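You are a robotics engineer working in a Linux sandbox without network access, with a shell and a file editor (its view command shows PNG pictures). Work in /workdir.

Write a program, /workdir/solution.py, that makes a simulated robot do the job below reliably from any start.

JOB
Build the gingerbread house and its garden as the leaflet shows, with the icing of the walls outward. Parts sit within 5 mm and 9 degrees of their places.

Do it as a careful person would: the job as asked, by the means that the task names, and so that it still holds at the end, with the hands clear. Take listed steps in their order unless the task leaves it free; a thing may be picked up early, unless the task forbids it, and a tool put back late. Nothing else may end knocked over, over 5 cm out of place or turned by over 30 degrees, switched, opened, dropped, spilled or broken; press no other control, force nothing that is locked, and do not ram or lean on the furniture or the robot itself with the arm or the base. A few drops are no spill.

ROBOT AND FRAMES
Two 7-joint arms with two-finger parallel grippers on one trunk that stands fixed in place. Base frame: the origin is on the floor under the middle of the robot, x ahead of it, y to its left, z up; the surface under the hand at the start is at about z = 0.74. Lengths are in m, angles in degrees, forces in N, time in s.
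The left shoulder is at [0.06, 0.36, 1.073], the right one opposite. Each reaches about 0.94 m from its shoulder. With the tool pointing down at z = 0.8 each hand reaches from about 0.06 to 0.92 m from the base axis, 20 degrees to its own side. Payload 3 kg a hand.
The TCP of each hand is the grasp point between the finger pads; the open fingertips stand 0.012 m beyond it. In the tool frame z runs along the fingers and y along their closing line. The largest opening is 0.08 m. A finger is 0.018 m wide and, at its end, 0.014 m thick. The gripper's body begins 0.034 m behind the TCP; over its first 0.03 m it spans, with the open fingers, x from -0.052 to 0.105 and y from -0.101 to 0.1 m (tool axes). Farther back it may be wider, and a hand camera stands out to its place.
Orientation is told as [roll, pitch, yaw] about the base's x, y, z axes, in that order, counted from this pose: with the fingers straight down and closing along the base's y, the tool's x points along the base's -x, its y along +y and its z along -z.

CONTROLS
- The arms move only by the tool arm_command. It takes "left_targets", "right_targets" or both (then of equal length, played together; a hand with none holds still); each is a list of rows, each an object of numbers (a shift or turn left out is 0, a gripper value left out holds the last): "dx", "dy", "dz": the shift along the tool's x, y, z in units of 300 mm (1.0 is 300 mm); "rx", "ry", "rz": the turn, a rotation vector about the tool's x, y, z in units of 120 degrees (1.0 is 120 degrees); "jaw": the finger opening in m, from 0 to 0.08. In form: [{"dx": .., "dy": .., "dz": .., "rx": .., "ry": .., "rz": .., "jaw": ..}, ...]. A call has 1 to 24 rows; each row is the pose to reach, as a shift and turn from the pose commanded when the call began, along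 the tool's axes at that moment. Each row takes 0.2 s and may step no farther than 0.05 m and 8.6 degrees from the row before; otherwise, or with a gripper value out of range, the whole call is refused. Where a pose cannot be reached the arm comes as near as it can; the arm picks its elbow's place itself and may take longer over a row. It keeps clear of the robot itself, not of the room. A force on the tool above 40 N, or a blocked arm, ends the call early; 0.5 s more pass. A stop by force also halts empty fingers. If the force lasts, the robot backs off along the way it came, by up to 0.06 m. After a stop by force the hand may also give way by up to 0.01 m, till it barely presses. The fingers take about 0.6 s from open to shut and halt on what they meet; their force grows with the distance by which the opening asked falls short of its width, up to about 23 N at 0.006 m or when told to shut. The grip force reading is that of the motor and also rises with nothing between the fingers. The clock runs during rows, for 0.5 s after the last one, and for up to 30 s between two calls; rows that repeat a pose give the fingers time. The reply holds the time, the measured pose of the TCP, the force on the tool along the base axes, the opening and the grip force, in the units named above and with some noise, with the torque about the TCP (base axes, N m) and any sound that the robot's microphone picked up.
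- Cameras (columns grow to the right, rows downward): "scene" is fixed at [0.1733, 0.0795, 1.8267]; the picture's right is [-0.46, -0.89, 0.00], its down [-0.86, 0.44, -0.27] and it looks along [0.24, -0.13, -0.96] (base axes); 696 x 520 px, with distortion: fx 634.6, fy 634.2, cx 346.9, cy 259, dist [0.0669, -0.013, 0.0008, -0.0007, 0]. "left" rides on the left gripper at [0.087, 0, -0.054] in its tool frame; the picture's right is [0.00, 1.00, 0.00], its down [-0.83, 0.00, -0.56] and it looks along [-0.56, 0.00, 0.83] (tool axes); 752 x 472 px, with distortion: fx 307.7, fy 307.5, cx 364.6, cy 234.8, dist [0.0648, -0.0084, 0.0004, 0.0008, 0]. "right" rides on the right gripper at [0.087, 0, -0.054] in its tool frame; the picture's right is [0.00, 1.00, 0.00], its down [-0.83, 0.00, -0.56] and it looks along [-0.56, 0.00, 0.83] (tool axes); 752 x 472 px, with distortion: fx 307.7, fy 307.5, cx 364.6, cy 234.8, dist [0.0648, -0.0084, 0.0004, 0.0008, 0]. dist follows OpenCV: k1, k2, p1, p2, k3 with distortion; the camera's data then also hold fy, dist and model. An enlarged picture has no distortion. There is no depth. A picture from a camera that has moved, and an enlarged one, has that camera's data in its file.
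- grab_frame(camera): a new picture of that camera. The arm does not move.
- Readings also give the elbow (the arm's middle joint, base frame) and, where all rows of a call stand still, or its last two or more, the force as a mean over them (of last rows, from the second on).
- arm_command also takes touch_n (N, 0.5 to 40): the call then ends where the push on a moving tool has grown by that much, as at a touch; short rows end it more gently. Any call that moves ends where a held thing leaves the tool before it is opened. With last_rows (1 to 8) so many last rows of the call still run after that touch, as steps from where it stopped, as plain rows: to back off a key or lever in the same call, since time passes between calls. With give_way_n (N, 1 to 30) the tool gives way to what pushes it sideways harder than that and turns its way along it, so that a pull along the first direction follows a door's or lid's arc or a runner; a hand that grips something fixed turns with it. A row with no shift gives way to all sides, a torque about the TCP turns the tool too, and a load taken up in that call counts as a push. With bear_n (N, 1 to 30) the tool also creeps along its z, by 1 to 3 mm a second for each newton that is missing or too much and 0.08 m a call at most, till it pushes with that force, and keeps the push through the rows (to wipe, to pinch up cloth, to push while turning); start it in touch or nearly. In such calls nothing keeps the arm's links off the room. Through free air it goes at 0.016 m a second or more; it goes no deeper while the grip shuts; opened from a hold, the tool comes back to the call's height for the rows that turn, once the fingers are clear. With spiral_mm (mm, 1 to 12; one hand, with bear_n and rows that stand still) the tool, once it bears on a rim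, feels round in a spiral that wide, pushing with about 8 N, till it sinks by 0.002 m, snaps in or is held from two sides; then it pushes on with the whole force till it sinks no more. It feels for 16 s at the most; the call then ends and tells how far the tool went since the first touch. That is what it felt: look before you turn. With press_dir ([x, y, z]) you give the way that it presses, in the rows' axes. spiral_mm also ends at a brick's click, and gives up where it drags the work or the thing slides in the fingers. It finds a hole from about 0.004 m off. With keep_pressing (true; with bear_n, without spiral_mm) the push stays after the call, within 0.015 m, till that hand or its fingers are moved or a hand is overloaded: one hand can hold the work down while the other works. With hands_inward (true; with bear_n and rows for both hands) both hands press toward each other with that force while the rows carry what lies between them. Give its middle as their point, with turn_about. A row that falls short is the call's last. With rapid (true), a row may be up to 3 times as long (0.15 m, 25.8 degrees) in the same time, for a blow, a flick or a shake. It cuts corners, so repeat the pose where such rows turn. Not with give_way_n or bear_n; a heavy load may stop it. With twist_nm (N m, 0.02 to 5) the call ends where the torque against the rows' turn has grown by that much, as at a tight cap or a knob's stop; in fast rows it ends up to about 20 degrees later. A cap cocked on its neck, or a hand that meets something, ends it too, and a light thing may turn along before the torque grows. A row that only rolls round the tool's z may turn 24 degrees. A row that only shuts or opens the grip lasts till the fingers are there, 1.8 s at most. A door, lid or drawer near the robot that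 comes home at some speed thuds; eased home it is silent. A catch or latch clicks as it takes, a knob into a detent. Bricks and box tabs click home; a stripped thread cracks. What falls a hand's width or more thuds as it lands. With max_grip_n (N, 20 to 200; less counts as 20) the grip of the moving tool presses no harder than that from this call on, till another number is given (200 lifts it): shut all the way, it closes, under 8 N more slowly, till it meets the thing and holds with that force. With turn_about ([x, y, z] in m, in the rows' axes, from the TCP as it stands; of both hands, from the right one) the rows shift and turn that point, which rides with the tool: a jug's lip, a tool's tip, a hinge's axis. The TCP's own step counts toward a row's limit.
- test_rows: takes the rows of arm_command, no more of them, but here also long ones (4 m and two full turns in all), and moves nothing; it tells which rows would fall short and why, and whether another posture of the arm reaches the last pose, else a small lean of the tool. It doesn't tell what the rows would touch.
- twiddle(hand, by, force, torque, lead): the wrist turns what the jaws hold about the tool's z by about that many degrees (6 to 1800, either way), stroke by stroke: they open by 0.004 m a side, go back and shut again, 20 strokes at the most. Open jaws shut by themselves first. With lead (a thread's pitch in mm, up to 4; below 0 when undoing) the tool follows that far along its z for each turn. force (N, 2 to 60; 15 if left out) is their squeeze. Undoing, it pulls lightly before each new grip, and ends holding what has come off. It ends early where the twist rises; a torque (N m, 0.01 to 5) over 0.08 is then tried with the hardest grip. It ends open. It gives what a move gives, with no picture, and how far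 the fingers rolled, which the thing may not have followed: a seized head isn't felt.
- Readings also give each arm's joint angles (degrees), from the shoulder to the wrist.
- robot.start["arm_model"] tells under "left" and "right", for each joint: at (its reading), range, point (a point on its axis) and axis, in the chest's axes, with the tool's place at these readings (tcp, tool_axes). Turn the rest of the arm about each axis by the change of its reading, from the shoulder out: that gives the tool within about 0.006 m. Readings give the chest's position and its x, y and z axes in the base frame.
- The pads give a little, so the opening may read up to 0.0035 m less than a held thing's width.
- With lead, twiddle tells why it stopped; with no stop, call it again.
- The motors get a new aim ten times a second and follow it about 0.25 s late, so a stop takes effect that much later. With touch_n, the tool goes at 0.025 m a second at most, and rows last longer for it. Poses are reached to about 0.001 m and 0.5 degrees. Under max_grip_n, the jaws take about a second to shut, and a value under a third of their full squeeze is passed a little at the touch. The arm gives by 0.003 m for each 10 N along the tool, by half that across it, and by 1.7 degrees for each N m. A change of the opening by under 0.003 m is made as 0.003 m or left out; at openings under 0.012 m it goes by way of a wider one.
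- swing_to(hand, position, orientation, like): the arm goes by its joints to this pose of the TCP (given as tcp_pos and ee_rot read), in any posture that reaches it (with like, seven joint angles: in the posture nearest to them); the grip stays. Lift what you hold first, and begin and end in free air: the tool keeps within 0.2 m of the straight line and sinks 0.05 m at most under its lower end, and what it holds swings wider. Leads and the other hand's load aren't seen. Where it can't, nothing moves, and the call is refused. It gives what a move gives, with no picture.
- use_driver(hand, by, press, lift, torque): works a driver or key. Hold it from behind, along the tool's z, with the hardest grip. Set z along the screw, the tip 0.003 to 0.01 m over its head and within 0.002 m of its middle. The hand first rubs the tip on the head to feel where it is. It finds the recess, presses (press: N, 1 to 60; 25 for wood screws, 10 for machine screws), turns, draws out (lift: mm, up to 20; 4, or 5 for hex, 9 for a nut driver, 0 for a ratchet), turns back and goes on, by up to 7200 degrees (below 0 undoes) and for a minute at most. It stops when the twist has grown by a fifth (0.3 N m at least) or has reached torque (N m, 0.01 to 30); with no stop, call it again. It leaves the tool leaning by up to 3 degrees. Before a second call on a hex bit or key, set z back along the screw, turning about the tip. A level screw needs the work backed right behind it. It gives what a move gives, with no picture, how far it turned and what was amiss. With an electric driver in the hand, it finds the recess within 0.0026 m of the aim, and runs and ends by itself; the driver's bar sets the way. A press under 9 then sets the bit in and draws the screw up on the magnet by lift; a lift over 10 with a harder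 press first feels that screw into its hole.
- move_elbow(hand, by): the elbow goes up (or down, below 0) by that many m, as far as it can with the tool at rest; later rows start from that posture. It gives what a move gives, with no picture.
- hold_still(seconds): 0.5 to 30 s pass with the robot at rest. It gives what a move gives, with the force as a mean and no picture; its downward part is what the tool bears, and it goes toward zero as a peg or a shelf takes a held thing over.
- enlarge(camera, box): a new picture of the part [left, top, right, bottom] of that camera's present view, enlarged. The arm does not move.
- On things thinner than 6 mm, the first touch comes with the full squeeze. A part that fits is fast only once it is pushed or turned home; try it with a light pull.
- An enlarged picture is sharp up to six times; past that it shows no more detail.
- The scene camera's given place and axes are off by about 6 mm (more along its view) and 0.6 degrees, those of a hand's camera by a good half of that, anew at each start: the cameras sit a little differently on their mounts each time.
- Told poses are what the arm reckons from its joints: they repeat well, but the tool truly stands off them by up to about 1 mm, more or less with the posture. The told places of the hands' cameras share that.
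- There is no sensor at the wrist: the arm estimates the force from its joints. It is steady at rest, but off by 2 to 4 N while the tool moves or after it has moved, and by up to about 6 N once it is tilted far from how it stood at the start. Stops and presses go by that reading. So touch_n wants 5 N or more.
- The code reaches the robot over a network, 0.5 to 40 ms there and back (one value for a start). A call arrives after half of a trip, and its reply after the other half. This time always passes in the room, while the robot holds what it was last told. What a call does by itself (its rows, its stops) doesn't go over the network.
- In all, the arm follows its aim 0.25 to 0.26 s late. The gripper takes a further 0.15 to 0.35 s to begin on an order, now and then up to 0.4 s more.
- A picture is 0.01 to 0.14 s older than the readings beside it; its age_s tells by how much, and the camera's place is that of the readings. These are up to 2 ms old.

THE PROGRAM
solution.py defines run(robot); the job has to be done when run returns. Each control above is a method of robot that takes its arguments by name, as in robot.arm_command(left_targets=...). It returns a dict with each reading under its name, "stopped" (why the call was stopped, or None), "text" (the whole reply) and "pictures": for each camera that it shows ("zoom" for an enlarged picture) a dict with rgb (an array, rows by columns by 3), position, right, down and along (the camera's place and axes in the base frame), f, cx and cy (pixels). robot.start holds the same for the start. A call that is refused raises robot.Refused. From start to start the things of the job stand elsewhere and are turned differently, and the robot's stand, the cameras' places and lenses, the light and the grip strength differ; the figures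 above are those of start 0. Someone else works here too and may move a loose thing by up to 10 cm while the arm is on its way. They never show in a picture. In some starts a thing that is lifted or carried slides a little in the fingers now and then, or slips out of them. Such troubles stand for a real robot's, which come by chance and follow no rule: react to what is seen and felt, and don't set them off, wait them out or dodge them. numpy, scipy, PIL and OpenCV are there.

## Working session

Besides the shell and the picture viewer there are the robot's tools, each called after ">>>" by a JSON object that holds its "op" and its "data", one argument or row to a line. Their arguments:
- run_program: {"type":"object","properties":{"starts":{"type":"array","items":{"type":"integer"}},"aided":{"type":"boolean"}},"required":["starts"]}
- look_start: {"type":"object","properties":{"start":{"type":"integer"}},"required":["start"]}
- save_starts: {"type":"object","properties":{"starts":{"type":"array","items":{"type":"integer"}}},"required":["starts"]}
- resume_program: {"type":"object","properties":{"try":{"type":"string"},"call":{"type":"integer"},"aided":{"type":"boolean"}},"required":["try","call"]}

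Start 0 reads:
clock: 0.0
left_tcp_pos: [0.5476, 0.3306, 1.0818]
left_ee_rot: [0.0, 0.0, 0.0]
left_wrist_force: [0.0, 0.0, 0.0]
left_wrist_torque: [0.0, 0.0, 0.0]
left_grip_width: 0.08
left_gripper_force: 0.0
left_joint angles: [-1.3, -10.5, 4.6, 128.9, 0.9, 61.6, 2.7]
left_elbow: [0.083, 0.354, 1.3991]
right_tcp_pos: [0.6445, -0.1615, 1.0489]
right_ee_rot: [-0.1, 0.0, 0.0]
right_wrist_force: [0.0, 0.0, 0.0]
right_wrist_torque: [0.0, 0.0, 0.0]
right_grip_width: 0.08
right_gripper_force: 0.0
right_joint angles: [14.0, 13.0, 5.2, 104.9, -1.4, 62.2, 19.6]
right_elbow: [0.2051, -0.3162, 1.3619]
chest position: [-0.0001, -0.0001, 1.0731]
chest axes: [[1.0, 0.0, 0.0], [0.0, 1.0, 0.0], [0.0, 0.0, 1.0]]
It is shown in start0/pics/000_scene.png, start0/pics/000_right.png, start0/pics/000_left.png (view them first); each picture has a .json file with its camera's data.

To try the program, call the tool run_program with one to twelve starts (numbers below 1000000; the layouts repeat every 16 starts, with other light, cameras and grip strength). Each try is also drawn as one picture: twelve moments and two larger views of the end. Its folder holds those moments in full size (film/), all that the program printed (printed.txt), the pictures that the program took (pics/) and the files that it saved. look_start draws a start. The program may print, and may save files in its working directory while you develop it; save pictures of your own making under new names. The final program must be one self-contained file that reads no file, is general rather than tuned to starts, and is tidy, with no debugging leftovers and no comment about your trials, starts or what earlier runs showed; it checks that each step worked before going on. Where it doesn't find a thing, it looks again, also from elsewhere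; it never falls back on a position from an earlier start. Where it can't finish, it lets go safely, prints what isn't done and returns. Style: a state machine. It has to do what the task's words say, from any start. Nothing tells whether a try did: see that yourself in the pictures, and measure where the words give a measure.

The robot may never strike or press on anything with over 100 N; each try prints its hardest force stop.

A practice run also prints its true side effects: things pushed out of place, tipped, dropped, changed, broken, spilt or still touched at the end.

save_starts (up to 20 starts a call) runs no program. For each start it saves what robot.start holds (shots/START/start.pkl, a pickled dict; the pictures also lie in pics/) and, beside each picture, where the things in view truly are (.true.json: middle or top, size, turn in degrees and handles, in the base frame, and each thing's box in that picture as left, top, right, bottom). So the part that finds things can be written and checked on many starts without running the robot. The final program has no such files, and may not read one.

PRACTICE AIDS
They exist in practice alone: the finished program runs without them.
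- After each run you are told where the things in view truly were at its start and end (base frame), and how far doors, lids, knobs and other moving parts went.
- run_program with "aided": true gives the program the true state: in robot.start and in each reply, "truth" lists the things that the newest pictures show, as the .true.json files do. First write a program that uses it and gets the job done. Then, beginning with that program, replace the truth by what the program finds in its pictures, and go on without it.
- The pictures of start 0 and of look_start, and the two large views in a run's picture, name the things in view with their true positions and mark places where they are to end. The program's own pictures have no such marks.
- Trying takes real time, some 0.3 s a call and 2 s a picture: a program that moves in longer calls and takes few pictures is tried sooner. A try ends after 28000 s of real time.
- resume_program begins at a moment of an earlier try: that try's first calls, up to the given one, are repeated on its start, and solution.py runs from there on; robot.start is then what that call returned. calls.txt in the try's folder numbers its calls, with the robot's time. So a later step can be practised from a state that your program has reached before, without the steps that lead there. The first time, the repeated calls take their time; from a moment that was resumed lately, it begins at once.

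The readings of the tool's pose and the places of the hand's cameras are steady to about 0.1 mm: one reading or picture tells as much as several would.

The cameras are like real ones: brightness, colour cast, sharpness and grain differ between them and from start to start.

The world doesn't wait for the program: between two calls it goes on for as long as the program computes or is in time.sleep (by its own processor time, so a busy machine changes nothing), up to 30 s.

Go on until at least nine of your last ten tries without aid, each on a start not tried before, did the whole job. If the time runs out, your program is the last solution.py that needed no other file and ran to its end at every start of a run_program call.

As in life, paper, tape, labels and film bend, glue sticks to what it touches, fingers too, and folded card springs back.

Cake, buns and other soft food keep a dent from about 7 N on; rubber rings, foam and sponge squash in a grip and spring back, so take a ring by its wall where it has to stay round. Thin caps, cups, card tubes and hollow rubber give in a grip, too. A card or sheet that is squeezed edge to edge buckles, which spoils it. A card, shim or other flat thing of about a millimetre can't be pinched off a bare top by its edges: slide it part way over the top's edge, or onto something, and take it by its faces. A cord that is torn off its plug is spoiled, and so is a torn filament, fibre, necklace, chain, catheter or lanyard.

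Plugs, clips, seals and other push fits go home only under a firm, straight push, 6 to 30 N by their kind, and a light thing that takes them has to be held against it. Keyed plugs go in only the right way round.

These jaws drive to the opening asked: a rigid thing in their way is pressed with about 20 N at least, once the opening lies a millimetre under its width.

```bash
cd /workdir; ls -laR . | head -50; cat start0/pics/*.json; nproc; free -g; python3 -c "import numpy, scipy, cv2, PIL; print(numpy.__version__, scipy.__version__, cv2.__version__, PIL.__version__)"; python3 --version
```

```text
.:
total 16
drwxr-xr-x  4 agent agent 4096 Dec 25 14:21 .
drwxr-xr-x 22 root  root  4096 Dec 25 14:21 ..
drwxr-xr-x  2 agent agent 4096 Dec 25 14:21 pics
drwxr-xr-x  3 agent agent 4096 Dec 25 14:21 start0

./pics:
total 8
drwxr-xr-x 2 agent agent 4096 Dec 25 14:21 .
drwxr-xr-x 4 agent agent 4096 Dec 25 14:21 ..

./start0:
total 12
drwxr-xr-x 3 agent agent 4096 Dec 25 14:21 .
drwxr-xr-x 4 agent agent 4096 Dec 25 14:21 ..
drwxr-xr-x 2 agent agent 4096 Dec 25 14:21 pics

./start0/pics:
total 1660
drwxr-xr-x 2 agent agent   4096 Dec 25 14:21 .
drwxr-xr-x 3 agent agent   4096 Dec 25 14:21 ..
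-rw-r--r-- 1 agent agent    273 Jan  1  1970 000_left.json
-rw-r--r-- 1 agent agent 550627 Jan  1  1970 000_left.png
-rw-r--r-- 1 agent agent    274 Jan  1  1970 000_right.json
-rw-r--r-- 1 agent agent 530121 Jan  1  1970 000_right.png
-rw-r--r-- 1 agent agent    277 Jan  1  1970 000_scene.json
-rw-r--r-- 1 agent agent 590436 Jan  1  1970 000_scene.png
{"position": [0.4603, 0.3305, 1.1356], "right": [-0.001, 1.0, -0.0001], "down": [0.8272, 0.0009, 0.5619], "along": [0.5619, 0.0004, -0.8272], "f": 307.7, "cx": 364.6, "cy": 234.8, "fy": 307.5, "dist": [0.0648, -0.0084, 0.0004, 0.0008, 0], "model": "radial", "age_s": 0.029}{"position": [0.5571, -0.161, 1.1024], "right": [-0.001, 1.0, -0.0015], "down": [0.8272, 0.0016, 0.5619], "along": [0.5619, -0.0008, -0.8272], "f": 307.7, "cx": 364.6, "cy": 234.8, "fy": 307.5, "dist": [0.0648, -0.0084, 0.0004, 0.0008, 0], "model": "radial", "age_s": 0.051}{"position": [0.1733, 0.0795, 1.8267], "right": [-0.4568, -0.8896, 0.0], "down": [-0.8556, 0.4393, -0.2739], "along": [0.2436, -0.1251, -0.9618], "f": 634.6, "cx": 346.9, "cy": 259.0, "fy": 634.2, "dist": [0.0669, -0.013, 0.0008, -0.0007, 0], "model": "radial", "age_s": 0.048}2
               total        used        free      shared  buff/cache   available
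Mem:               3           0           3           0           0           3
Swap:              0           0           0
2.3.5 1.16.1 4.12.0 12.3.0
Python 3.13.15
```

View /workdir/start0/pics/000_scene.png

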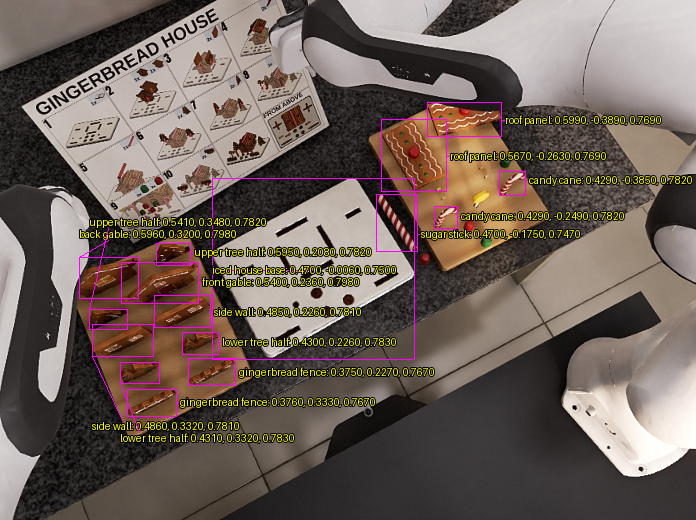

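View /workdir/start0/pics/000_right.png

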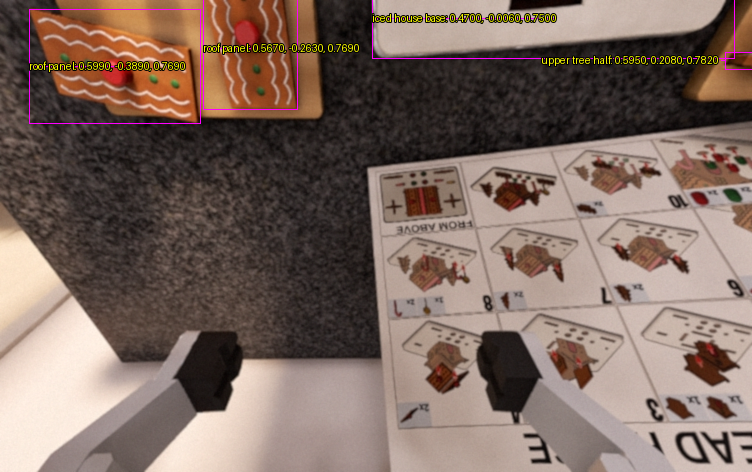

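View /workdir/start0/pics/000_left.png

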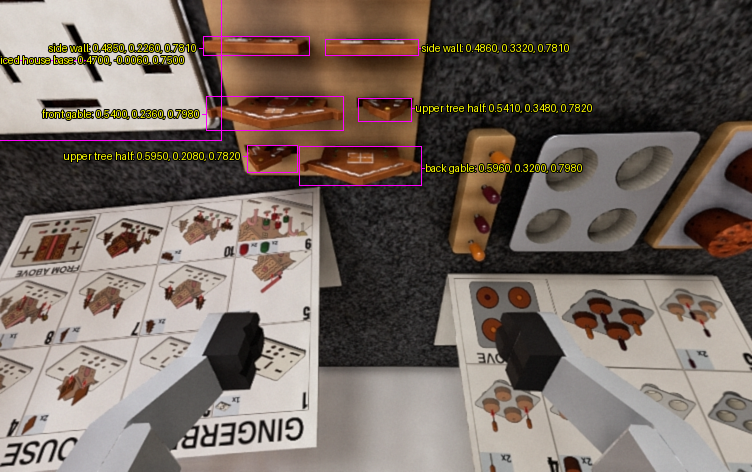

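>>> {"op": "save_starts", "data": {
  "starts": [0,1,2,3,4,5,6,7,8,9,10,11,12,13,14,15]
}}

```text
shots/0: start.pkl, pics/000_scene.true.json, pics/000_right.true.json, pics/000_left.true.json
shots/1: start.pkl, pics/000_scene.true.json, pics/000_right.true.json, pics/000_left.true.json
shots/2: start.pkl, pics/000_scene.true.json, pics/000_right.true.json, pics/000_left.true.json
shots/3: start.pkl, pics/000_scene.true.json, pics/000_right.true.json, pics/000_left.true.json
shots/4: start.pkl, pics/000_scene.true.json, pics/000_right.true.json, pics/000_left.true.json
shots/5: start.pkl, pics/000_scene.true.json, pics/000_right.true.json, pics/000_left.true.json
shots/6: start.pkl, pics/000_scene.true.json, pics/000_right.true.json, pics/000_left.true.json
shots/7: start.pkl, pics/000_scene.true.json, pics/000_right.true.json, pics/000_left.true.json
shots/8: start.pkl, pics/000_scene.true.json, pics/000_right.true.json, pics/000_left.true.json
shots/9: start.pkl, pics/000_scene.true.json, pics/000_right.true.json, pics/000_left.true.json
shots/10: start.pkl, pics/000_scene.true.json, pics/000_right.true.json, pics/000_left.true.json
shots/11: start.pkl, pics/000_scene.true.json, pics/000_right.true.json, pics/000_left.true.json
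shots/12: start.pkl, pics/000_scene.true.json, pics/000_right.true.json, pics/000_left.true.json
shots/13: start.pkl, pics/000_scene.true.json, pics/000_right.true.json, pics/000_left.true.json
shots/14: start.pkl, pics/000_scene.true.json, pics/000_right.true.json, pics/000_left.true.json
shots/15: start.pkl, pics/000_scene.true.json, pics/000_right.true.json, pics/000_left.true.json
```

```bash
cd /workdir; ls -R shots | head -30; cat shots/0/pics/*scene*.true.json
```

```text
shots:
0
1
10
11
12
13
14
15
2
3
4
5
6
7
8
9

shots/0:
pics
start.pkl

shots/0/pics:
000_left.json
000_left.png
000_left.true.json
000_right.json
000_right.png
000_right.true.json
000_scene.json
{"time_s": 0.0, "things": [{"name": "iced house base", "centre": [0.47, -0.006, 0.75], "size": [0.3, 0.22, 0.02], "yaw": -88.0, "tilt": 0, "foot_top_z": [0.74, 0.76], "box": [212, 178, 414, 359]}, {"name": "back gable", "centre": [0.596, 0.32, 0.798], "size": [0.134, 0.008, 0.107], "yaw": -91.0, "tilt": 0, "foot_top_z": [0.745, 0.852], "box": [79, 257, 138, 298]}, {"name": "front gable", "centre": [0.54, 0.236, 0.798], "size": [0.134, 0.008, 0.107], "yaw": -91.0, "tilt": 0, "foot_top_z": [0.745, 0.852], "box": [121, 262, 198, 303]}, {"name": "side wall", "centre": [0.486, 0.332, 0.781], "size": [0.082, 0.008, 0.073], "yaw": -91.0, "tilt": 0, "foot_top_z": [0.745, 0.818], "box": [92, 324, 153, 356]}, {"name": "side wall", "centre": [0.485, 0.226, 0.781], "size": [0.082, 0.008, 0.073], "yaw": -91.0, "tilt": 0, "foot_top_z": [0.745, 0.818], "box": [154, 295, 210, 327]}, {"name": "lower tree half", "centre": [0.431, 0.332, 0.783], "size": [0.062, 0.008, 0.077], "yaw": -91.0, "tilt": 0, "foot_top_z": [0.745, 0.822], "box": [120, 362, 159, 383]}, {"name": "gingerbread fence", "centre": [0.376, 0.333, 0.767],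 "size": [0.076, 0.008, 0.045], "yaw": -91.0, "tilt": 0, "foot_top_z": [0.745, 0.79], "box": [127, 389, 176, 416]}, {"name": "lower tree half", "centre": [0.43, 0.226, 0.783], "size": [0.062, 0.008, 0.077], "yaw": -91.0, "tilt": 0, "foot_top_z": [0.745, 0.822], "box": [182, 332, 218, 354]}, {"name": "gingerbread fence", "centre": [0.375, 0.227, 0.767], "size": [0.076, 0.008, 0.045], "yaw": -91.0, "tilt": 0, "foot_top_z": [0.745, 0.79], "box": [188, 358, 235, 385]}, {"name": "upper tree half", "centre": [0.595, 0.208, 0.782], "size": [0.062, 0.008, 0.076], "yaw": -91.0, "tilt": 0, "foot_top_z": [0.744, 0.82], "box": [156, 243, 190, 265]}, {"name": "roof panel", "centre": [0.567, -0.263, 0.769], "size": [0.066, 0.124, 0.022], "yaw": -90.0, "tilt": 0, "foot_top_z": [0.758, 0.78], "box": [381, 119, 446, 191]}, {"name": "candy cane", "centre": [0.429, -0.249, 0.782], "size": [0.034, 0.01, 0.077], "yaw": -90.0, "tilt": 3, "foot_top_z": [0.743, 0.821], "box": [434, 206, 457, 228]}, {"name": "upper tree half", "centre": [0.541, 0.348, 0.782], "size": [0.062, 0.008, 0.076], "yaw": -91.0, "tilt": 0, "foot_top_z": [0.744, 0.82], "box": [89, 309, 127, 329]}, {"name": "roof panel", "centre": [0.599, -0.389, 0.769], "size": [0.066, 0.124, 0.022], "yaw": 169.0, "tilt": 0, "foot_top_z": [0.758, 0.78], "box": [427, 102, 501, 136]}, {"name": "candy cane", "centre": [0.429, -0.385, 0.782], "size": [0.034, 0.01, 0.077], "yaw": -90.0, "tilt": 3, "foot_top_z": [0.743, 0.821], "box": [499, 171, 525, 195]}, {"name": "sugar stick", "centre": [0.47, -0.175, 0.747], "size": [0.12, 0.014, 0.014], "yaw": 4.0, "tilt": 120, "foot_top_z": [0.737, 0.756], "box": [376, 194, 417, 251]}]}
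```

```bash
cd /workdir; python3 -c "
import pickle
s=pickle.load(open('shots/0/start.pkl','rb'))
for k,v in s.items():
    if k=='pictures':
        for c,p in v.items(): print(c,{a:(b if a!='rgb' else b.shape) for a,b in p.items()})
    else: print(k,':',v)
"
python3 -c "
from PIL import Image
for g in range(4):
    M=Image.new('RGB',(696*2,520*2))
    for i in range(4):
        M.paste(Image.open(f'shots/{g*4+i}/pics/000_scene.png'),((i%2)*696,(i//2)*520))
    M.save(f'pics/m{g}.png')
"
```

```text
stopped : None
text : clock: 0.0
left_tcp_pos: [0.5476, 0.3306, 1.0818]
left_ee_rot: [0.0, 0.0, 0.0]
left_wrist_force: [0.0, 0.0, 0.0]
left_wrist_torque: [0.0, 0.0, 0.0]
left_grip_width: 0.08
left_gripper_force: 0.0
left_joint angles: [-1.3, -10.5, 4.6, 128.9, 0.9, 61.6, 2.7]
left_elbow: [0.083, 0.354, 1.3991]
right_tcp_pos: [0.6445, -0.1615, 1.0489]
right_ee_rot: [-0.1, 0.0, 0.0]
right_wrist_force: [0.0, 0.0, 0.0]
right_wrist_torque: [0.0, 0.0, 0.0]
right_grip_width: 0.08
right_gripper_force: 0.0
right_joint angles: [14.0, 13.0, 5.2, 104.9, -1.4, 62.2, 19.6]
right_elbow: [0.2051, -0.3162, 1.3619]
chest position: [-0.0001, -0.0001, 1.0731]
chest axes: [[1.0, 0.0, 0.0], [0.0, 1.0, 0.0], [0.0, 0.0, 1.0]]
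clock : 0.0
left_tcp_pos : [0.5476, 0.3306, 1.0818]
left_ee_rot : [0.0, 0.0, 0.0]
left_wrist_force : [0.0, 0.0, 0.0]
left_wrist_torque : [0.0, 0.0, 0.0]
left_grip_width : 0.08
left_gripper_force : 0.0
left_joint angles : [-1.3, -10.5, 4.6, 128.9, 0.9, 61.6, 2.7]
left_elbow : [0.083, 0.354, 1.3991]
right_tcp_pos : [0.6445, -0.1615, 1.0489]
right_ee_rot : [-0.1, 0.0, 0.0]
right_wrist_force : [0.0, 0.0, 0.0]
right_wrist_torque : [0.0, 0.0, 0.0]
right_grip_width : 0.08
right_gripper_force : 0.0
right_joint angles : [14.0, 13.0, 5.2, 104.9, -1.4, 62.2, 19.6]
right_elbow : [0.2051, -0.3162, 1.3619]
chest position : [-0.0001, -0.0001, 1.0731]
chest axes : [[1.0, 0.0, 0.0], [0.0, 1.0, 0.0], [0.0, 0.0, 1.0]]
scene {'position': array([0.1733, 0.0795, 1.8267]), 'right': array([-0.4568, -0.8896,  0.    ]), 'down': array([-0.8556,  0.4393, -0.2739]), 'along': array([ 0.2436, -0.1251, -0.9618]), 'f': 634.6, 'cx': 346.9, 'cy': 259.0, 'fy': 634.2, 'dist': array([ 0.0669, -0.013 ,  0.0008, -0.0007,  0.    ]), 'model': 'radial', 'age_s': 0.048, 'rgb': (520, 696, 3)}
right {'position': array([ 0.5571, -0.161 ,  1.1024]), 'right': array([-0.001 ,  1.    , -0.0015]), 'down': array([0.8272, 0.0016, 0.5619]), 'along': array([ 5.619e-01, -8.000e-04, -8.272e-01]), 'f': 307.7, 'cx': 364.6, 'cy': 234.8, 'fy': 307.5, 'dist': array([ 0.0648, -0.0084,  0.0004,  0.0008,  0.    ]), 'model': 'radial', 'age_s': 0.051, 'rgb': (472, 752, 3)}
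left {'position': array([0.4603, 0.3305, 1.1356]), 'right': array([-1.e-03,  1.e+00, -1.e-04]), 'down': array([0.8272, 0.0009, 0.5619]), 'along': array([ 5.619e-01,  4.000e-04, -8.272e-01]), 'f': 307.7, 'cx': 364.6, 'cy': 234.8, 'fy': 307.5, 'dist': array([ 0.0648, -0.0084,  0.0004,  0.0008,  0.    ]), 'model': 'radial', 'age_s': 0.029, 'rgb': (472, 752, 3)}
arm_model : {'left': {'at': [-1.32, -10.55, 4.56, 128.89, 0.94, 61.63, 2.73], 'range': [[-164.0, 164.0], [-99.0, 99.0], [-164.0, 164.0], [6.0, 174.0], [-164.0, 164.0], [-33.0, 179.0], [-209.0, 119.0]], 'point': [[0.06, 0.36, 0.0], [0.06, 0.36, 0.0], [0.0022, 0.3587, 0.3107], [0.0831, 0.354, 0.3257], [0.4597, 0.3348, 0.2158], [0.4597, 0.3348, 0.2158], [0.5476, 0.3306, 0.1088]], 'axis': [[0.0, 0.0, -1.0], [-0.0231, 0.9997, 0.0], [0.183, 0.0042, -0.9831], [0.0552, 0.9984, 0.0146], [-0.8789, 0.0416, 0.4752], [0.0474, 0.9989, 0.0002], [-0.0001, -0.0002, 1.0]], 'slides': [False, False, False, False, False, False, False], 'tcp': [0.5477, 0.3306, 0.0088], 'tool_axes': [[-1.0, -0.0002, -0.0001], [-0.0002, 1.0, 0.0002], [0.0001, 0.0002, -1.0]]}, 'right': {'at': [13.97, 13.02, 5.18, 104.88, -1.38, 62.18, 19.64], 'range': [[-164.0, 164.0], [-99.0, 99.0], [-164.0, 164.0], [6.0, 174.0], [-164.0, 164.0], [-33.0, 179.0], [-209.0, 119.0]], 'point': [[0.06, -0.36, 0.0], [0.06, -0.36, 0.0], [0.1291, -0.3428, 0.3079], [0.205, -0.3162, 0.2894], [0.5617, -0.191, 0.183], [0.5617, -0.191, 0.183], [0.6445, -0.1614, 0.0759]], 'axis': [[0.0, 0.0, 1.0], [-0.2415, 0.9704, 0.0], [0.2186, 0.0544, 0.9743], [-0.3259, 0.9452, 0.0204], [0.8328, 0.2972, -0.467], [-0.3366, 0.9417, -0.0009], [-0.0001, -0.001, -1.0]], 'slides': [False, False, False, False, False, False, False], 'tcp': [0.6445, -0.1615, -0.0241], 'tool_axes': [[-1.0, -0.0005, 0.0001], [-0.0005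, 1.0, -0.001], [-0.0001, -0.001, -1.0]]}}
```

View /workdir/pics/m0.png

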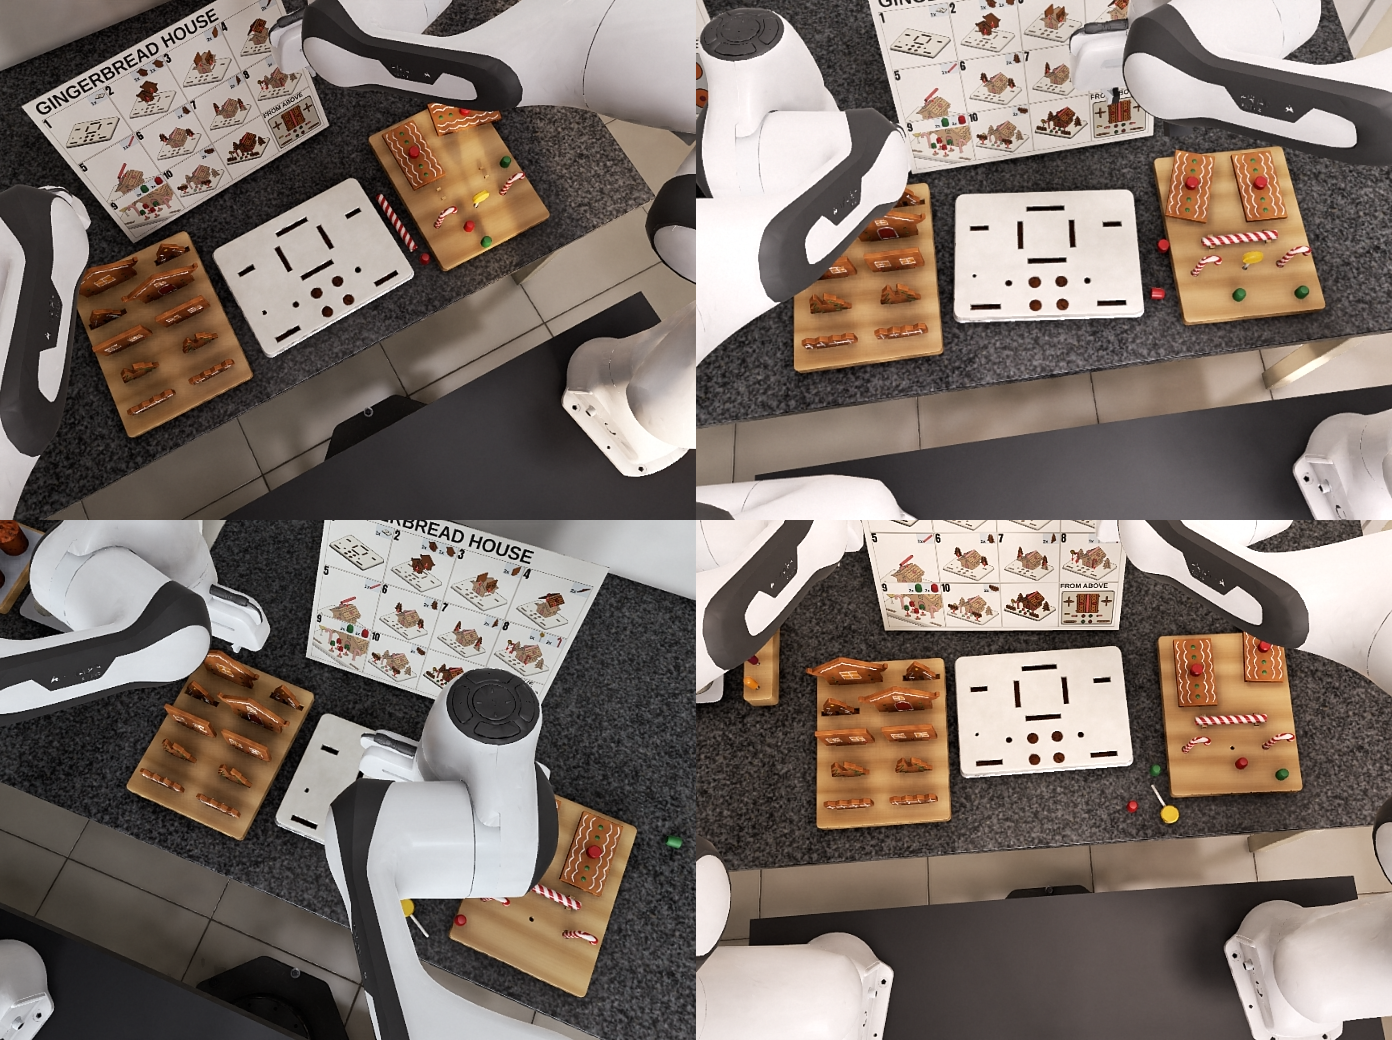

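View /workdir/pics/m1.png

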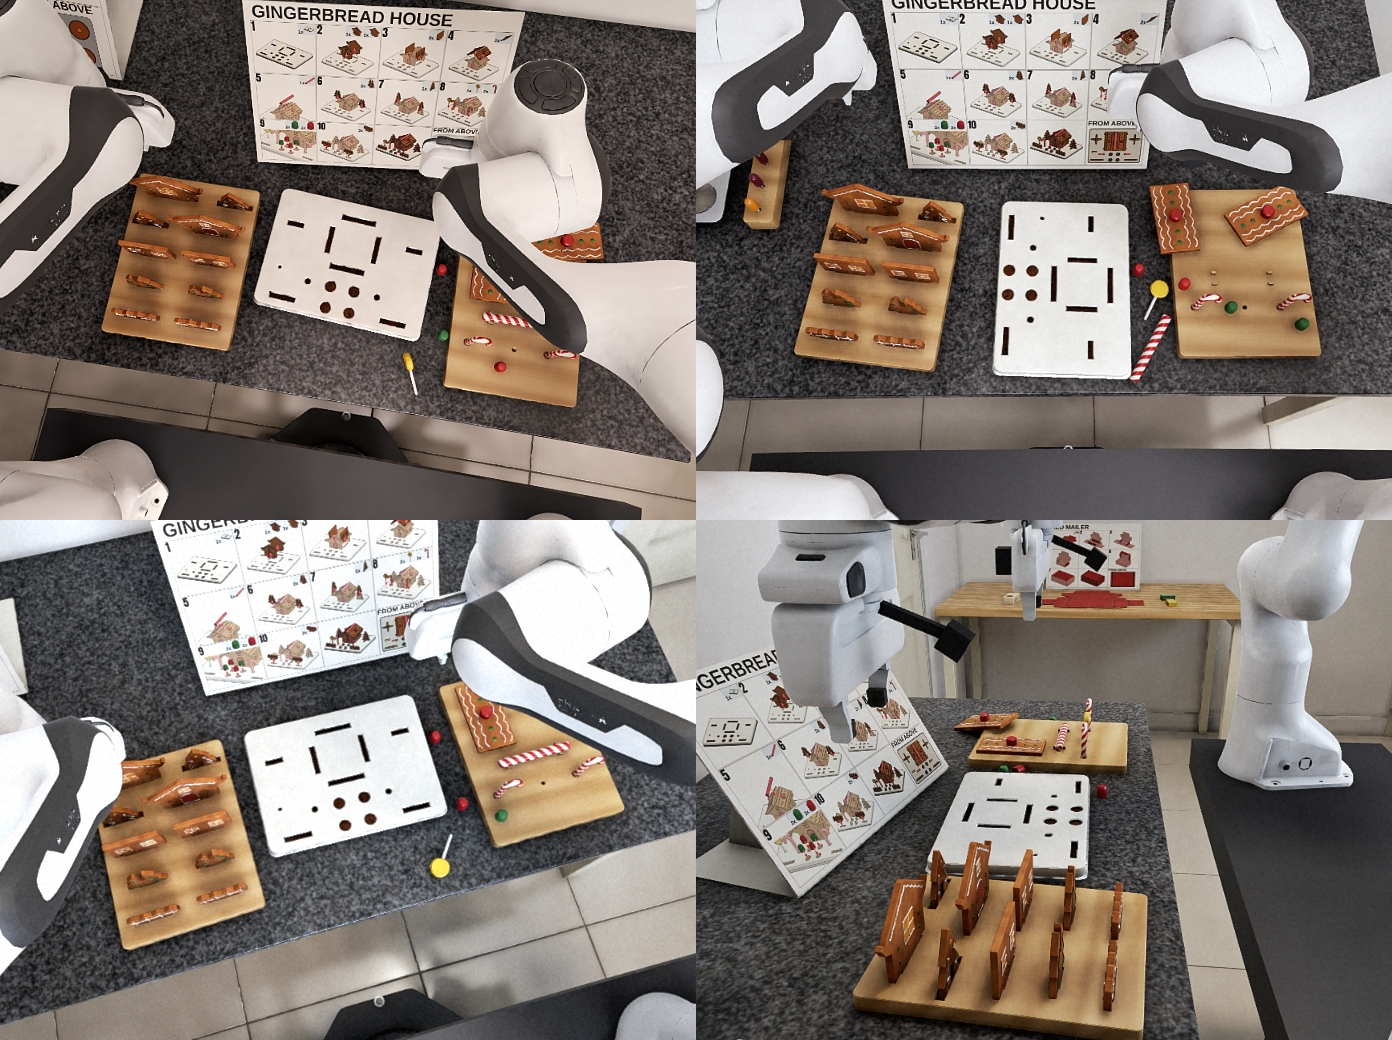

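View /workdir/pics/m2.png

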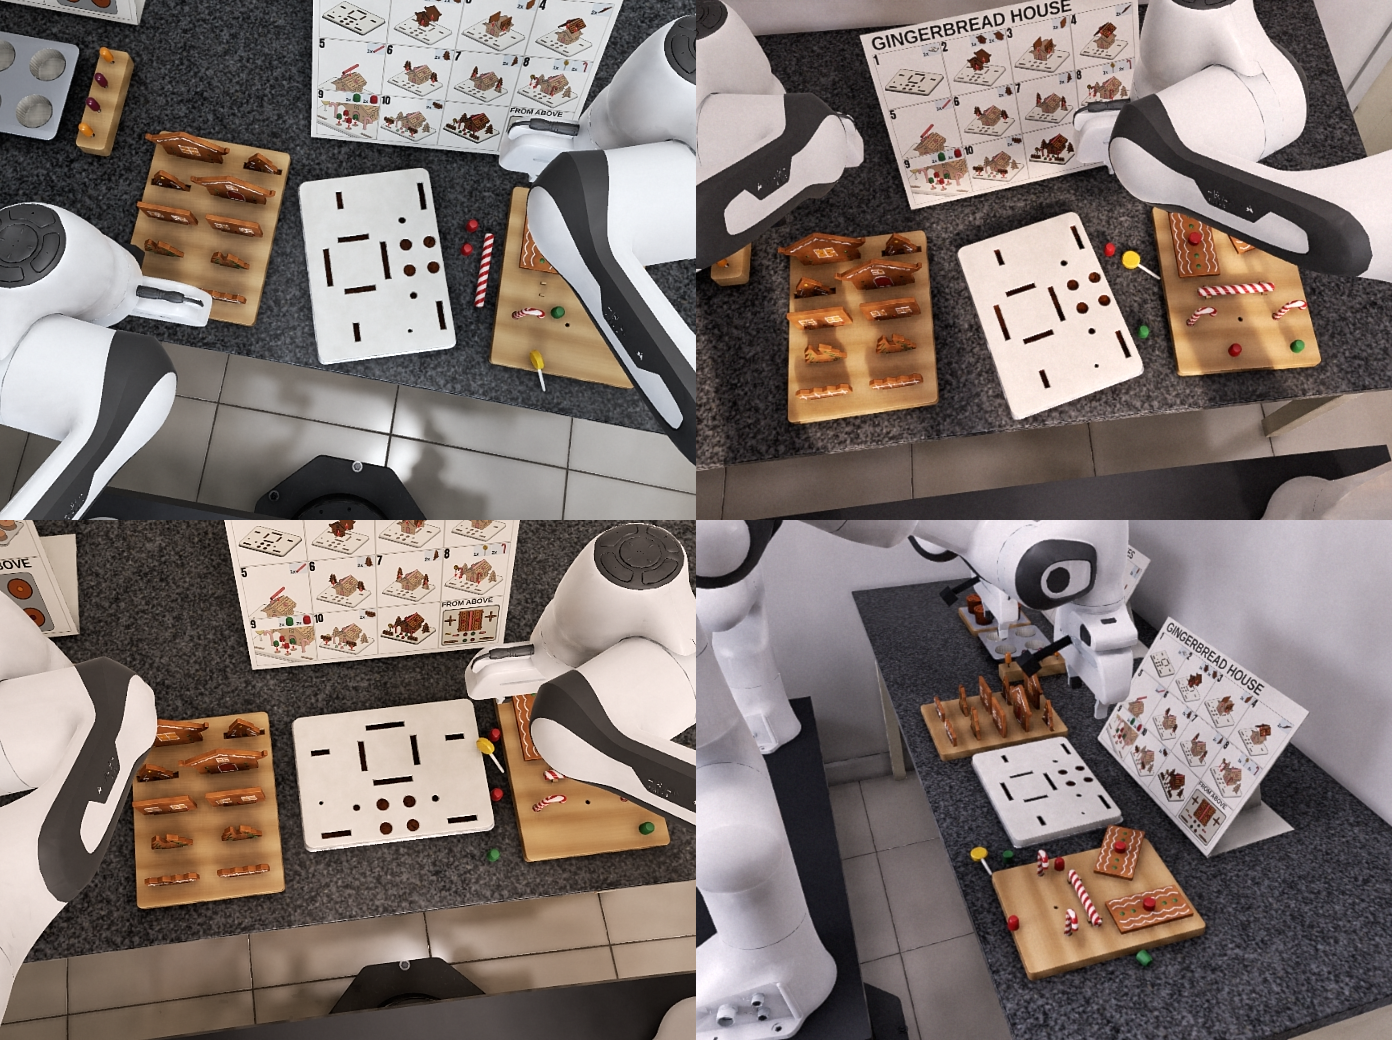

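View /workdir/pics/m3.png

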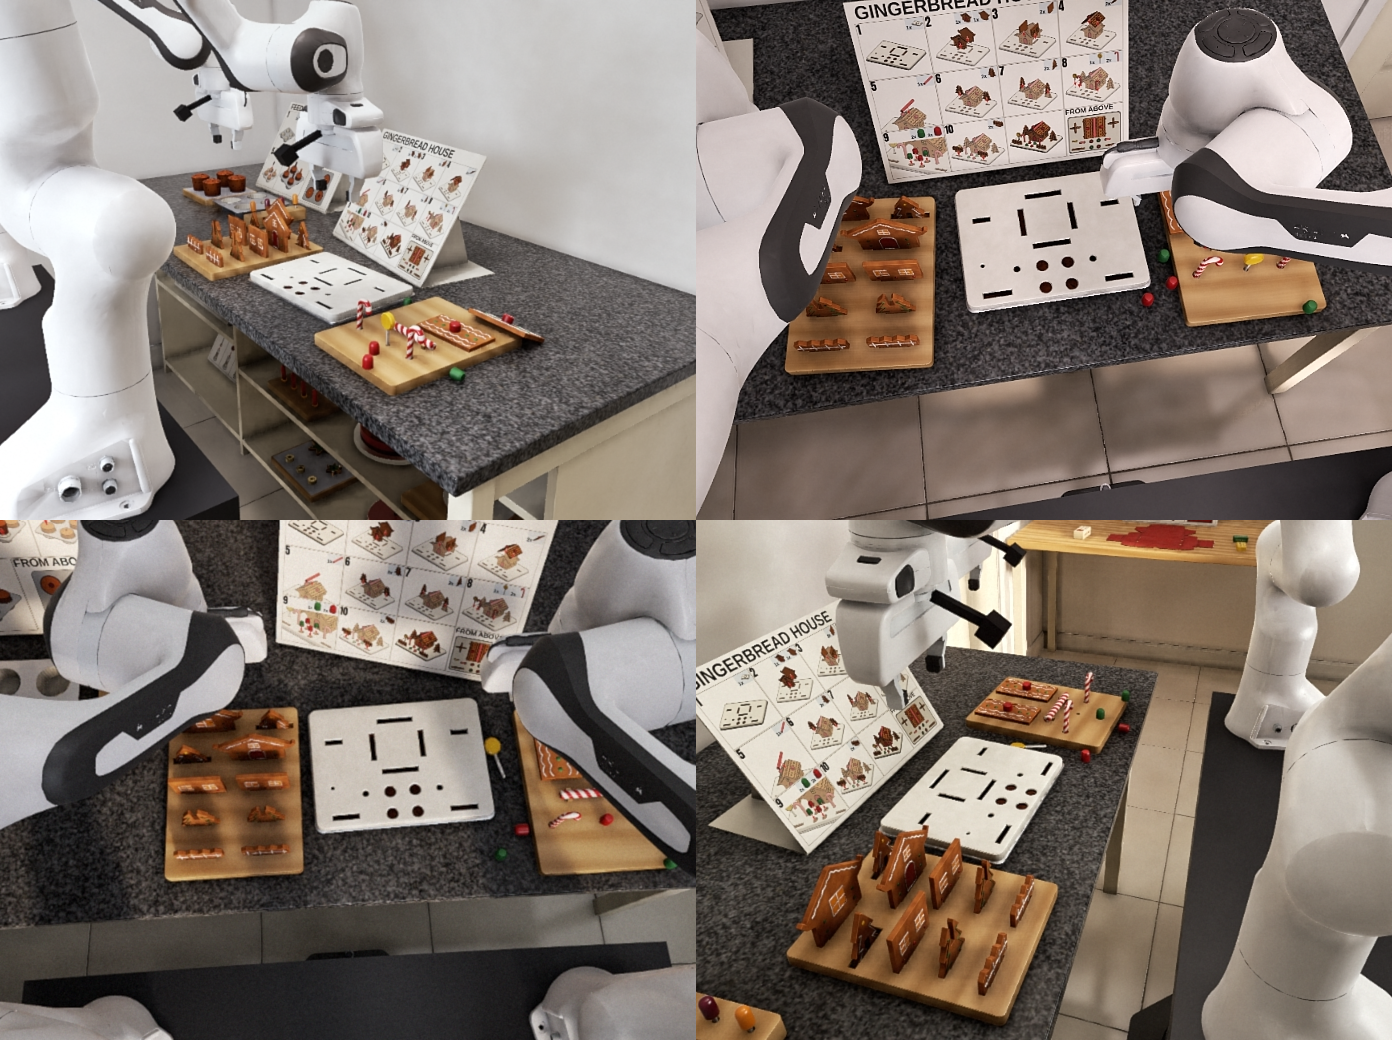

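```bash
cd /workdir; cat > tr.py <<'E'
import json,glob,sys
for s in range(16):
    seen={}
    for f in glob.glob(f'shots/{s}/pics/*.true.json'):
        d=json.load(open(f))
        for t in d['things']:
            seen[(t['name'],tuple(t['centre']))]=t
    print('---',s)
    for k in sorted(seen):
        t=seen[k]
        if any(w in t['name'] for w in ['wall','fence','tree','gable']) and t['name']!='back gable': continue
        print('  ',t['name'],t['centre'],t['size'],t['yaw'],t['tilt'],t['foot_top_z'],{a:b for a,b in t.items() if a not in('name','centre','size','yaw','tilt','foot_top_z','box')})
E
python3 tr.py
```

```text
--- 0
   back gable [0.596, 0.32, 0.798] [0.134, 0.008, 0.107] -91.0 0 [0.745, 0.852] {}
   candy cane [0.429, -0.385, 0.782] [0.034, 0.01, 0.077] -90.0 3 [0.743, 0.821] {}
   candy cane [0.429, -0.249, 0.782] [0.034, 0.01, 0.077] -90.0 3 [0.743, 0.821] {}
   iced house base [0.47, -0.006, 0.75] [0.3, 0.22, 0.02] -88.0 0 [0.74, 0.76] {}
   roof panel [0.567, -0.263, 0.769] [0.066, 0.124, 0.022] -90.0 0 [0.758, 0.78] {}
   roof panel [0.599, -0.389, 0.769] [0.066, 0.124, 0.022] 169.0 0 [0.758, 0.78] {}
   sugar stick [0.47, -0.175, 0.747] [0.12, 0.014, 0.014] 4.0 120 [0.737, 0.756] {}
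--- 1
   back gable [0.555, 0.367, 0.798] [0.134, 0.008, 0.107] -90.0 0 [0.745, 0.852] {}
   candy cane [0.367, -0.34, 0.782] [0.034, 0.01, 0.077] -91.0 3 [0.743, 0.821] {}
   candy cane [0.371, -0.204, 0.782] [0.034, 0.01, 0.077] -92.0 3 [0.743, 0.821] {}
   iced house base [0.439, 0.036, 0.75] [0.3, 0.22, 0.02] -96.0 0 [0.74, 0.76] {}
   roof panel [0.505, -0.326, 0.769] [0.066, 0.124, 0.022] -92.0 0 [0.758, 0.78] {}
   roof panel [0.52, -0.216, 0.769] [0.066, 0.124, 0.022] -110.0 0 [0.758, 0.78] {}
   sugar stick [0.417, -0.272, 0.765] [0.12, 0.014, 0.014] -92.0 0 [0.758, 0.772] {}
--- 2
   back gable [0.667, 0.257, 0.798] [0.134, 0.008, 0.107] -92.0 0 [0.745, 0.852] {}
   candy cane [0.469, -0.439, 0.782] [0.034, 0.01, 0.077] -91.0 3 [0.743, 0.821] {}
   candy cane [0.472, -0.303, 0.782] [0.034, 0.01, 0.077] -91.0 3 [0.743, 0.821] {}
   iced house base [0.565, -0.07, 0.75] [0.3, 0.22, 0.02] -90.0 0 [0.74, 0.76] {}
   roof panel [0.607, -0.425, 0.769] [0.066, 0.124, 0.022] -91.0 0 [0.758, 0.78] {}
   roof panel [0.61, -0.321, 0.769] [0.066, 0.124, 0.022] -91.0 0 [0.758, 0.78] {}
   sugar stick [0.519, -0.37, 0.765] [0.12, 0.014, 0.014] -91.0 0 [0.758, 0.772] {}
--- 3
   back gable [0.555, 0.317, 0.798] [0.134, 0.008, 0.107] -90.0 0 [0.745, 0.852] {}
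   candy cane [0.388, -0.39, 0.782] [0.034, 0.01, 0.077] -91.0 3 [0.743, 0.821] {}
   candy cane [0.392, -0.255, 0.782] [0.034, 0.01, 0.077] -92.0 3 [0.743, 0.821] {}
   iced house base [0.483, -0.002, 0.75] [0.3, 0.22, 0.02] -90.0 0 [0.74, 0.76] {}
   roof panel [0.529, -0.273, 0.769] [0.066, 0.124, 0.022] -92.0 0 [0.758, 0.78] {}
   roof panel [0.565, -0.396, 0.769] [0.066, 0.124, 0.022] -95.0 0 [0.758, 0.78] {}
   sugar stick [0.438, -0.322, 0.765] [0.12, 0.014, 0.014] -92.0 0 [0.758, 0.772] {}
--- 4
   back gable [0.555, 0.367, 0.798] [0.134, 0.008, 0.107] -90.0 0 [0.745, 0.852] {}
   candy cane [0.379, -0.335, 0.782] [0.034, 0.01, 0.077] -90.0 3 [0.743, 0.821] {}
   candy cane [0.379, -0.199, 0.782] [0.034, 0.01, 0.077] -90.0 3 [0.743, 0.821] {}
   iced house base [0.487, 0.037, 0.75] [0.3, 0.22, 0.02] -94.0 0 [0.74, 0.76] {}
   roof panel [0.517, -0.213, 0.769] [0.066, 0.124, 0.022] -90.0 0 [0.758, 0.78] {}
   roof panel [0.581, -0.334, 0.769] [0.066, 0.124, 0.022] 12.0 0 [0.758, 0.78] {}
   sugar stick [0.427, -0.265, 0.765] [0.12, 0.014, 0.014] -90.0 0 [0.758, 0.772] {}
--- 5
   back gable [0.552, 0.348, 0.798] [0.134, 0.008, 0.107] -97.0 0 [0.745, 0.852] {}
   candy cane [0.379, -0.335, 0.782] [0.034, 0.01, 0.077] -90.0 3 [0.743, 0.821] {}
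   candy cane [0.379, -0.199, 0.782] [0.034, 0.01, 0.077] -90.0 3 [0.743, 0.821] {}
   iced house base [0.42, 0.025, 0.75] [0.3, 0.22, 0.02] 178.0 0 [0.74, 0.76] {}
   roof panel [0.535, -0.164, 0.769] [0.066, 0.124, 0.022] -85.0 0 [0.758, 0.78] {}
   roof panel [0.54, -0.317, 0.769] [0.066, 0.124, 0.022] 28.0 0 [0.758, 0.78] {}
   sugar stick [0.316, -0.112, 0.747] [0.12, 0.014, 0.014] -31.0 12 [0.739, 0.755] {}
--- 6
   back gable [0.654, 0.319, 0.798] [0.134, 0.008, 0.107] -88.0 0 [0.745, 0.852] {}
   candy cane [0.477, -0.259, 0.782] [0.034, 0.01, 0.077] -89.0 3 [0.743, 0.821] {}
   candy cane [0.479, -0.395, 0.782] [0.034, 0.01, 0.077] -89.0 3 [0.743, 0.821] {}
   iced house base [0.584, -0.016, 0.75] [0.3, 0.22, 0.02] -91.0 0 [0.74, 0.76] {}
   roof panel [0.616, -0.272, 0.769] [0.066, 0.124, 0.022] -89.0 0 [0.758, 0.78] {}
   roof panel [0.663, -0.387, 0.769] [0.066, 0.124, 0.022] 150.0 0 [0.758, 0.78] {}
   sugar stick [0.526, -0.325, 0.765] [0.12, 0.014, 0.014] -89.0 0 [0.758, 0.772] {}
--- 7
   back gable [0.55, 0.205, 0.798] [0.134, 0.008, 0.107] -94.0 0 [0.745, 0.852] {}
   candy cane [0.371, -0.493, 0.782] [0.034, 0.01, 0.077] -92.0 3 [0.743, 0.821] {}
   candy cane [0.376, -0.357, 0.782] [0.034, 0.01, 0.077] -92.0 3 [0.743, 0.821] {}
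   iced house base [0.471, -0.118, 0.75] [0.3, 0.22, 0.02] -89.0 0 [0.74, 0.76] {}
   roof panel [0.514, -0.376, 0.769] [0.066, 0.124, 0.022] -92.0 0 [0.758, 0.78] {}
   roof panel [0.586, -0.504, 0.768] [0.066, 0.124, 0.022] -116.0 15 [0.74, 0.797] {}
   sugar stick [0.422, -0.425, 0.765] [0.12, 0.014, 0.014] -92.0 0 [0.758, 0.772] {}
--- 8
   back gable [0.698, 0.363, 0.798] [0.134, 0.008, 0.107] -90.0 0 [0.745, 0.852] {}
   candy cane [0.531, -0.201, 0.782] [0.034, 0.01, 0.077] -90.0 3 [0.743, 0.821] {}
   iced house base [0.577, 0.043, 0.75] [0.3, 0.22, 0.02] 18.0 0 [0.74, 0.76] {}
   red gumdrop [0.625, -0.099, 0.75] [0.018, 0.018, 0.02] -112.0 0 [0.74, 0.76] {}
   roof panel [0.669, -0.215, 0.769] [0.066, 0.124, 0.022] -90.0 0 [0.758, 0.78] {}
   roof panel [0.676, -0.335, 0.769] [0.066, 0.124, 0.022] 25.0 0 [0.758, 0.78] {}
   sugar stick [0.596, -0.131, 0.747] [0.12, 0.014, 0.014] -1.0 150 [0.737, 0.756] {}
--- 9
   back gable [0.546, 0.319, 0.798] [0.134, 0.008, 0.107] -89.0 0 [0.745, 0.852] {}
   candy cane [0.369, -0.391, 0.782] [0.034, 0.01, 0.077] -92.0 3 [0.743, 0.821] {}
   candy cane [0.373, -0.255, 0.782] [0.034, 0.01, 0.077] -92.0 3 [0.743, 0.821] {}
   iced house base [0.425, -0.02, 0.75] [0.3, 0.22, 0.02] 14.0 0 [0.74, 0.76] {}
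   roof panel [0.51, -0.274, 0.769] [0.066, 0.124, 0.022] -92.0 0 [0.758, 0.78] {}
   roof panel [0.527, -0.395, 0.769] [0.066, 0.124, 0.022] 14.0 0 [0.758, 0.78] {}
   sugar stick [0.419, -0.323, 0.765] [0.12, 0.014, 0.014] -92.0 0 [0.758, 0.772] {}
--- 10
   back gable [0.605, 0.367, 0.798] [0.134, 0.008, 0.107] -90.0 0 [0.745, 0.852] {}
   candy cane [0.429, -0.334, 0.782] [0.034, 0.01, 0.077] -90.0 3 [0.743, 0.821] {}
   candy cane [0.429, -0.198, 0.782] [0.034, 0.01, 0.077] -90.0 3 [0.743, 0.821] {}
   iced house base [0.515, 0.03, 0.75] [0.3, 0.22, 0.02] -90.0 0 [0.74, 0.76] {}
   roof panel [0.567, -0.213, 0.769] [0.066, 0.124, 0.022] -90.0 0 [0.758, 0.78] {}
   roof panel [0.585, -0.322, 0.769] [0.066, 0.124, 0.022] -123.0 0 [0.758, 0.78] {}
   sugar stick [0.477, -0.265, 0.765] [0.12, 0.014, 0.014] -90.0 0 [0.758, 0.772] {}
--- 11
   back gable [0.655, 0.267, 0.798] [0.134, 0.008, 0.107] -90.0 0 [0.745, 0.852] {}
   candy cane [0.473, -0.442, 0.782] [0.034, 0.01, 0.077] -91.0 3 [0.743, 0.821] {}
   candy cane [0.476, -0.306, 0.782] [0.034, 0.01, 0.077] -92.0 3 [0.743, 0.821] {}
   iced house base [0.567, -0.053, 0.75] [0.3, 0.22, 0.02] 91.0 0 [0.74, 0.76] {}
   roof panel [0.611, -0.428, 0.769] [0.066, 0.124, 0.022] -91.0 0 [0.758, 0.78] {}
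   roof panel [0.625, -0.291, 0.769] [0.066, 0.124, 0.022] 144.0 0 [0.758, 0.78] {}
   sugar stick [0.522, -0.374, 0.765] [0.12, 0.014, 0.014] -91.0 0 [0.758, 0.772] {}
--- 12
   back gable [0.687, 0.32, 0.798] [0.134, 0.008, 0.107] -91.0 0 [0.745, 0.852] {}
   candy cane [0.529, -0.385, 0.782] [0.034, 0.01, 0.077] -90.0 3 [0.743, 0.821] {}
   candy cane [0.529, -0.249, 0.782] [0.034, 0.01, 0.077] -90.0 3 [0.743, 0.821] {}
   iced house base [0.615, -0.011, 0.75] [0.3, 0.22, 0.02] -86.0 0 [0.74, 0.76] {}
   roof panel [0.648, -0.351, 0.769] [0.066, 0.124, 0.022] 4.0 0 [0.758, 0.78] {}
   roof panel [0.747, -0.379, 0.767] [0.066, 0.124, 0.022] 5.0 27 [0.74, 0.793] {}
   sugar stick [0.577, -0.315, 0.765] [0.12, 0.014, 0.014] -90.0 0 [0.758, 0.772] {}
--- 13
   back gable [0.648, 0.416, 0.798] [0.134, 0.008, 0.107] -96.0 0 [0.745, 0.852] {}
   candy cane [0.455, -0.29, 0.782] [0.034, 0.01, 0.077] -92.0 3 [0.743, 0.821] {}
   candy cane [0.459, -0.154, 0.782] [0.034, 0.01, 0.077] -92.0 3 [0.743, 0.821] {}
   iced house base [0.565, 0.08, 0.75] [0.3, 0.22, 0.02] -90.0 0 [0.74, 0.76] {}
   roof panel [0.597, -0.147, 0.769] [0.066, 0.124, 0.022] 90.0 0 [0.758, 0.78] {}
   roof panel [0.614, -0.295, 0.769] [0.066, 0.124, 0.022] 0.0 0 [0.758, 0.78] {}
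   sugar stick [0.505, -0.222, 0.765] [0.12, 0.014, 0.014] -92.0 0 [0.758, 0.772] {}
--- 14
   back gable [0.555, 0.217, 0.798] [0.134, 0.008, 0.107] -90.0 0 [0.745, 0.852] {}
   candy cane [0.353, -0.357, 0.782] [0.034, 0.01, 0.077] -89.0 3 [0.743, 0.821] {}
   candy cane [0.355, -0.493, 0.782] [0.034, 0.01, 0.077] -89.0 3 [0.743, 0.821] {}
   iced house base [0.478, -0.105, 0.75] [0.3, 0.22, 0.02] -88.0 0 [0.74, 0.76] {}
   roof panel [0.491, -0.369, 0.769] [0.066, 0.124, 0.022] -89.0 0 [0.758, 0.78] {}
   roof panel [0.577, -0.481, 0.767] [0.066, 0.124, 0.022] -97.0 14 [0.74, 0.793] {}
   sugar stick [0.402, -0.423, 0.765] [0.12, 0.014, 0.014] -89.0 0 [0.758, 0.772] {}
--- 15
   back gable [0.599, 0.363, 0.798] [0.134, 0.008, 0.107] -92.0 0 [0.745, 0.852] {}
   candy cane [0.422, -0.343, 0.782] [0.034, 0.01, 0.077] -95.0 3 [0.743, 0.821] {}
   candy cane [0.434, -0.207, 0.782] [0.034, 0.01, 0.077] -95.0 3 [0.743, 0.821] {}
   iced house base [0.533, 0.035, 0.75] [0.3, 0.22, 0.02] -95.0 0 [0.74, 0.76] {}
   roof panel [0.561, -0.338, 0.769] [0.066, 0.124, 0.022] -95.0 0 [0.758, 0.78] {}
   roof panel [0.571, -0.234, 0.769] [0.066, 0.124, 0.022] -95.0 0 [0.758, 0.78] {}
   sugar stick [0.476, -0.278, 0.765] [0.12, 0.014, 0.014] -95.0 0 [0.758, 0.772] {}
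```

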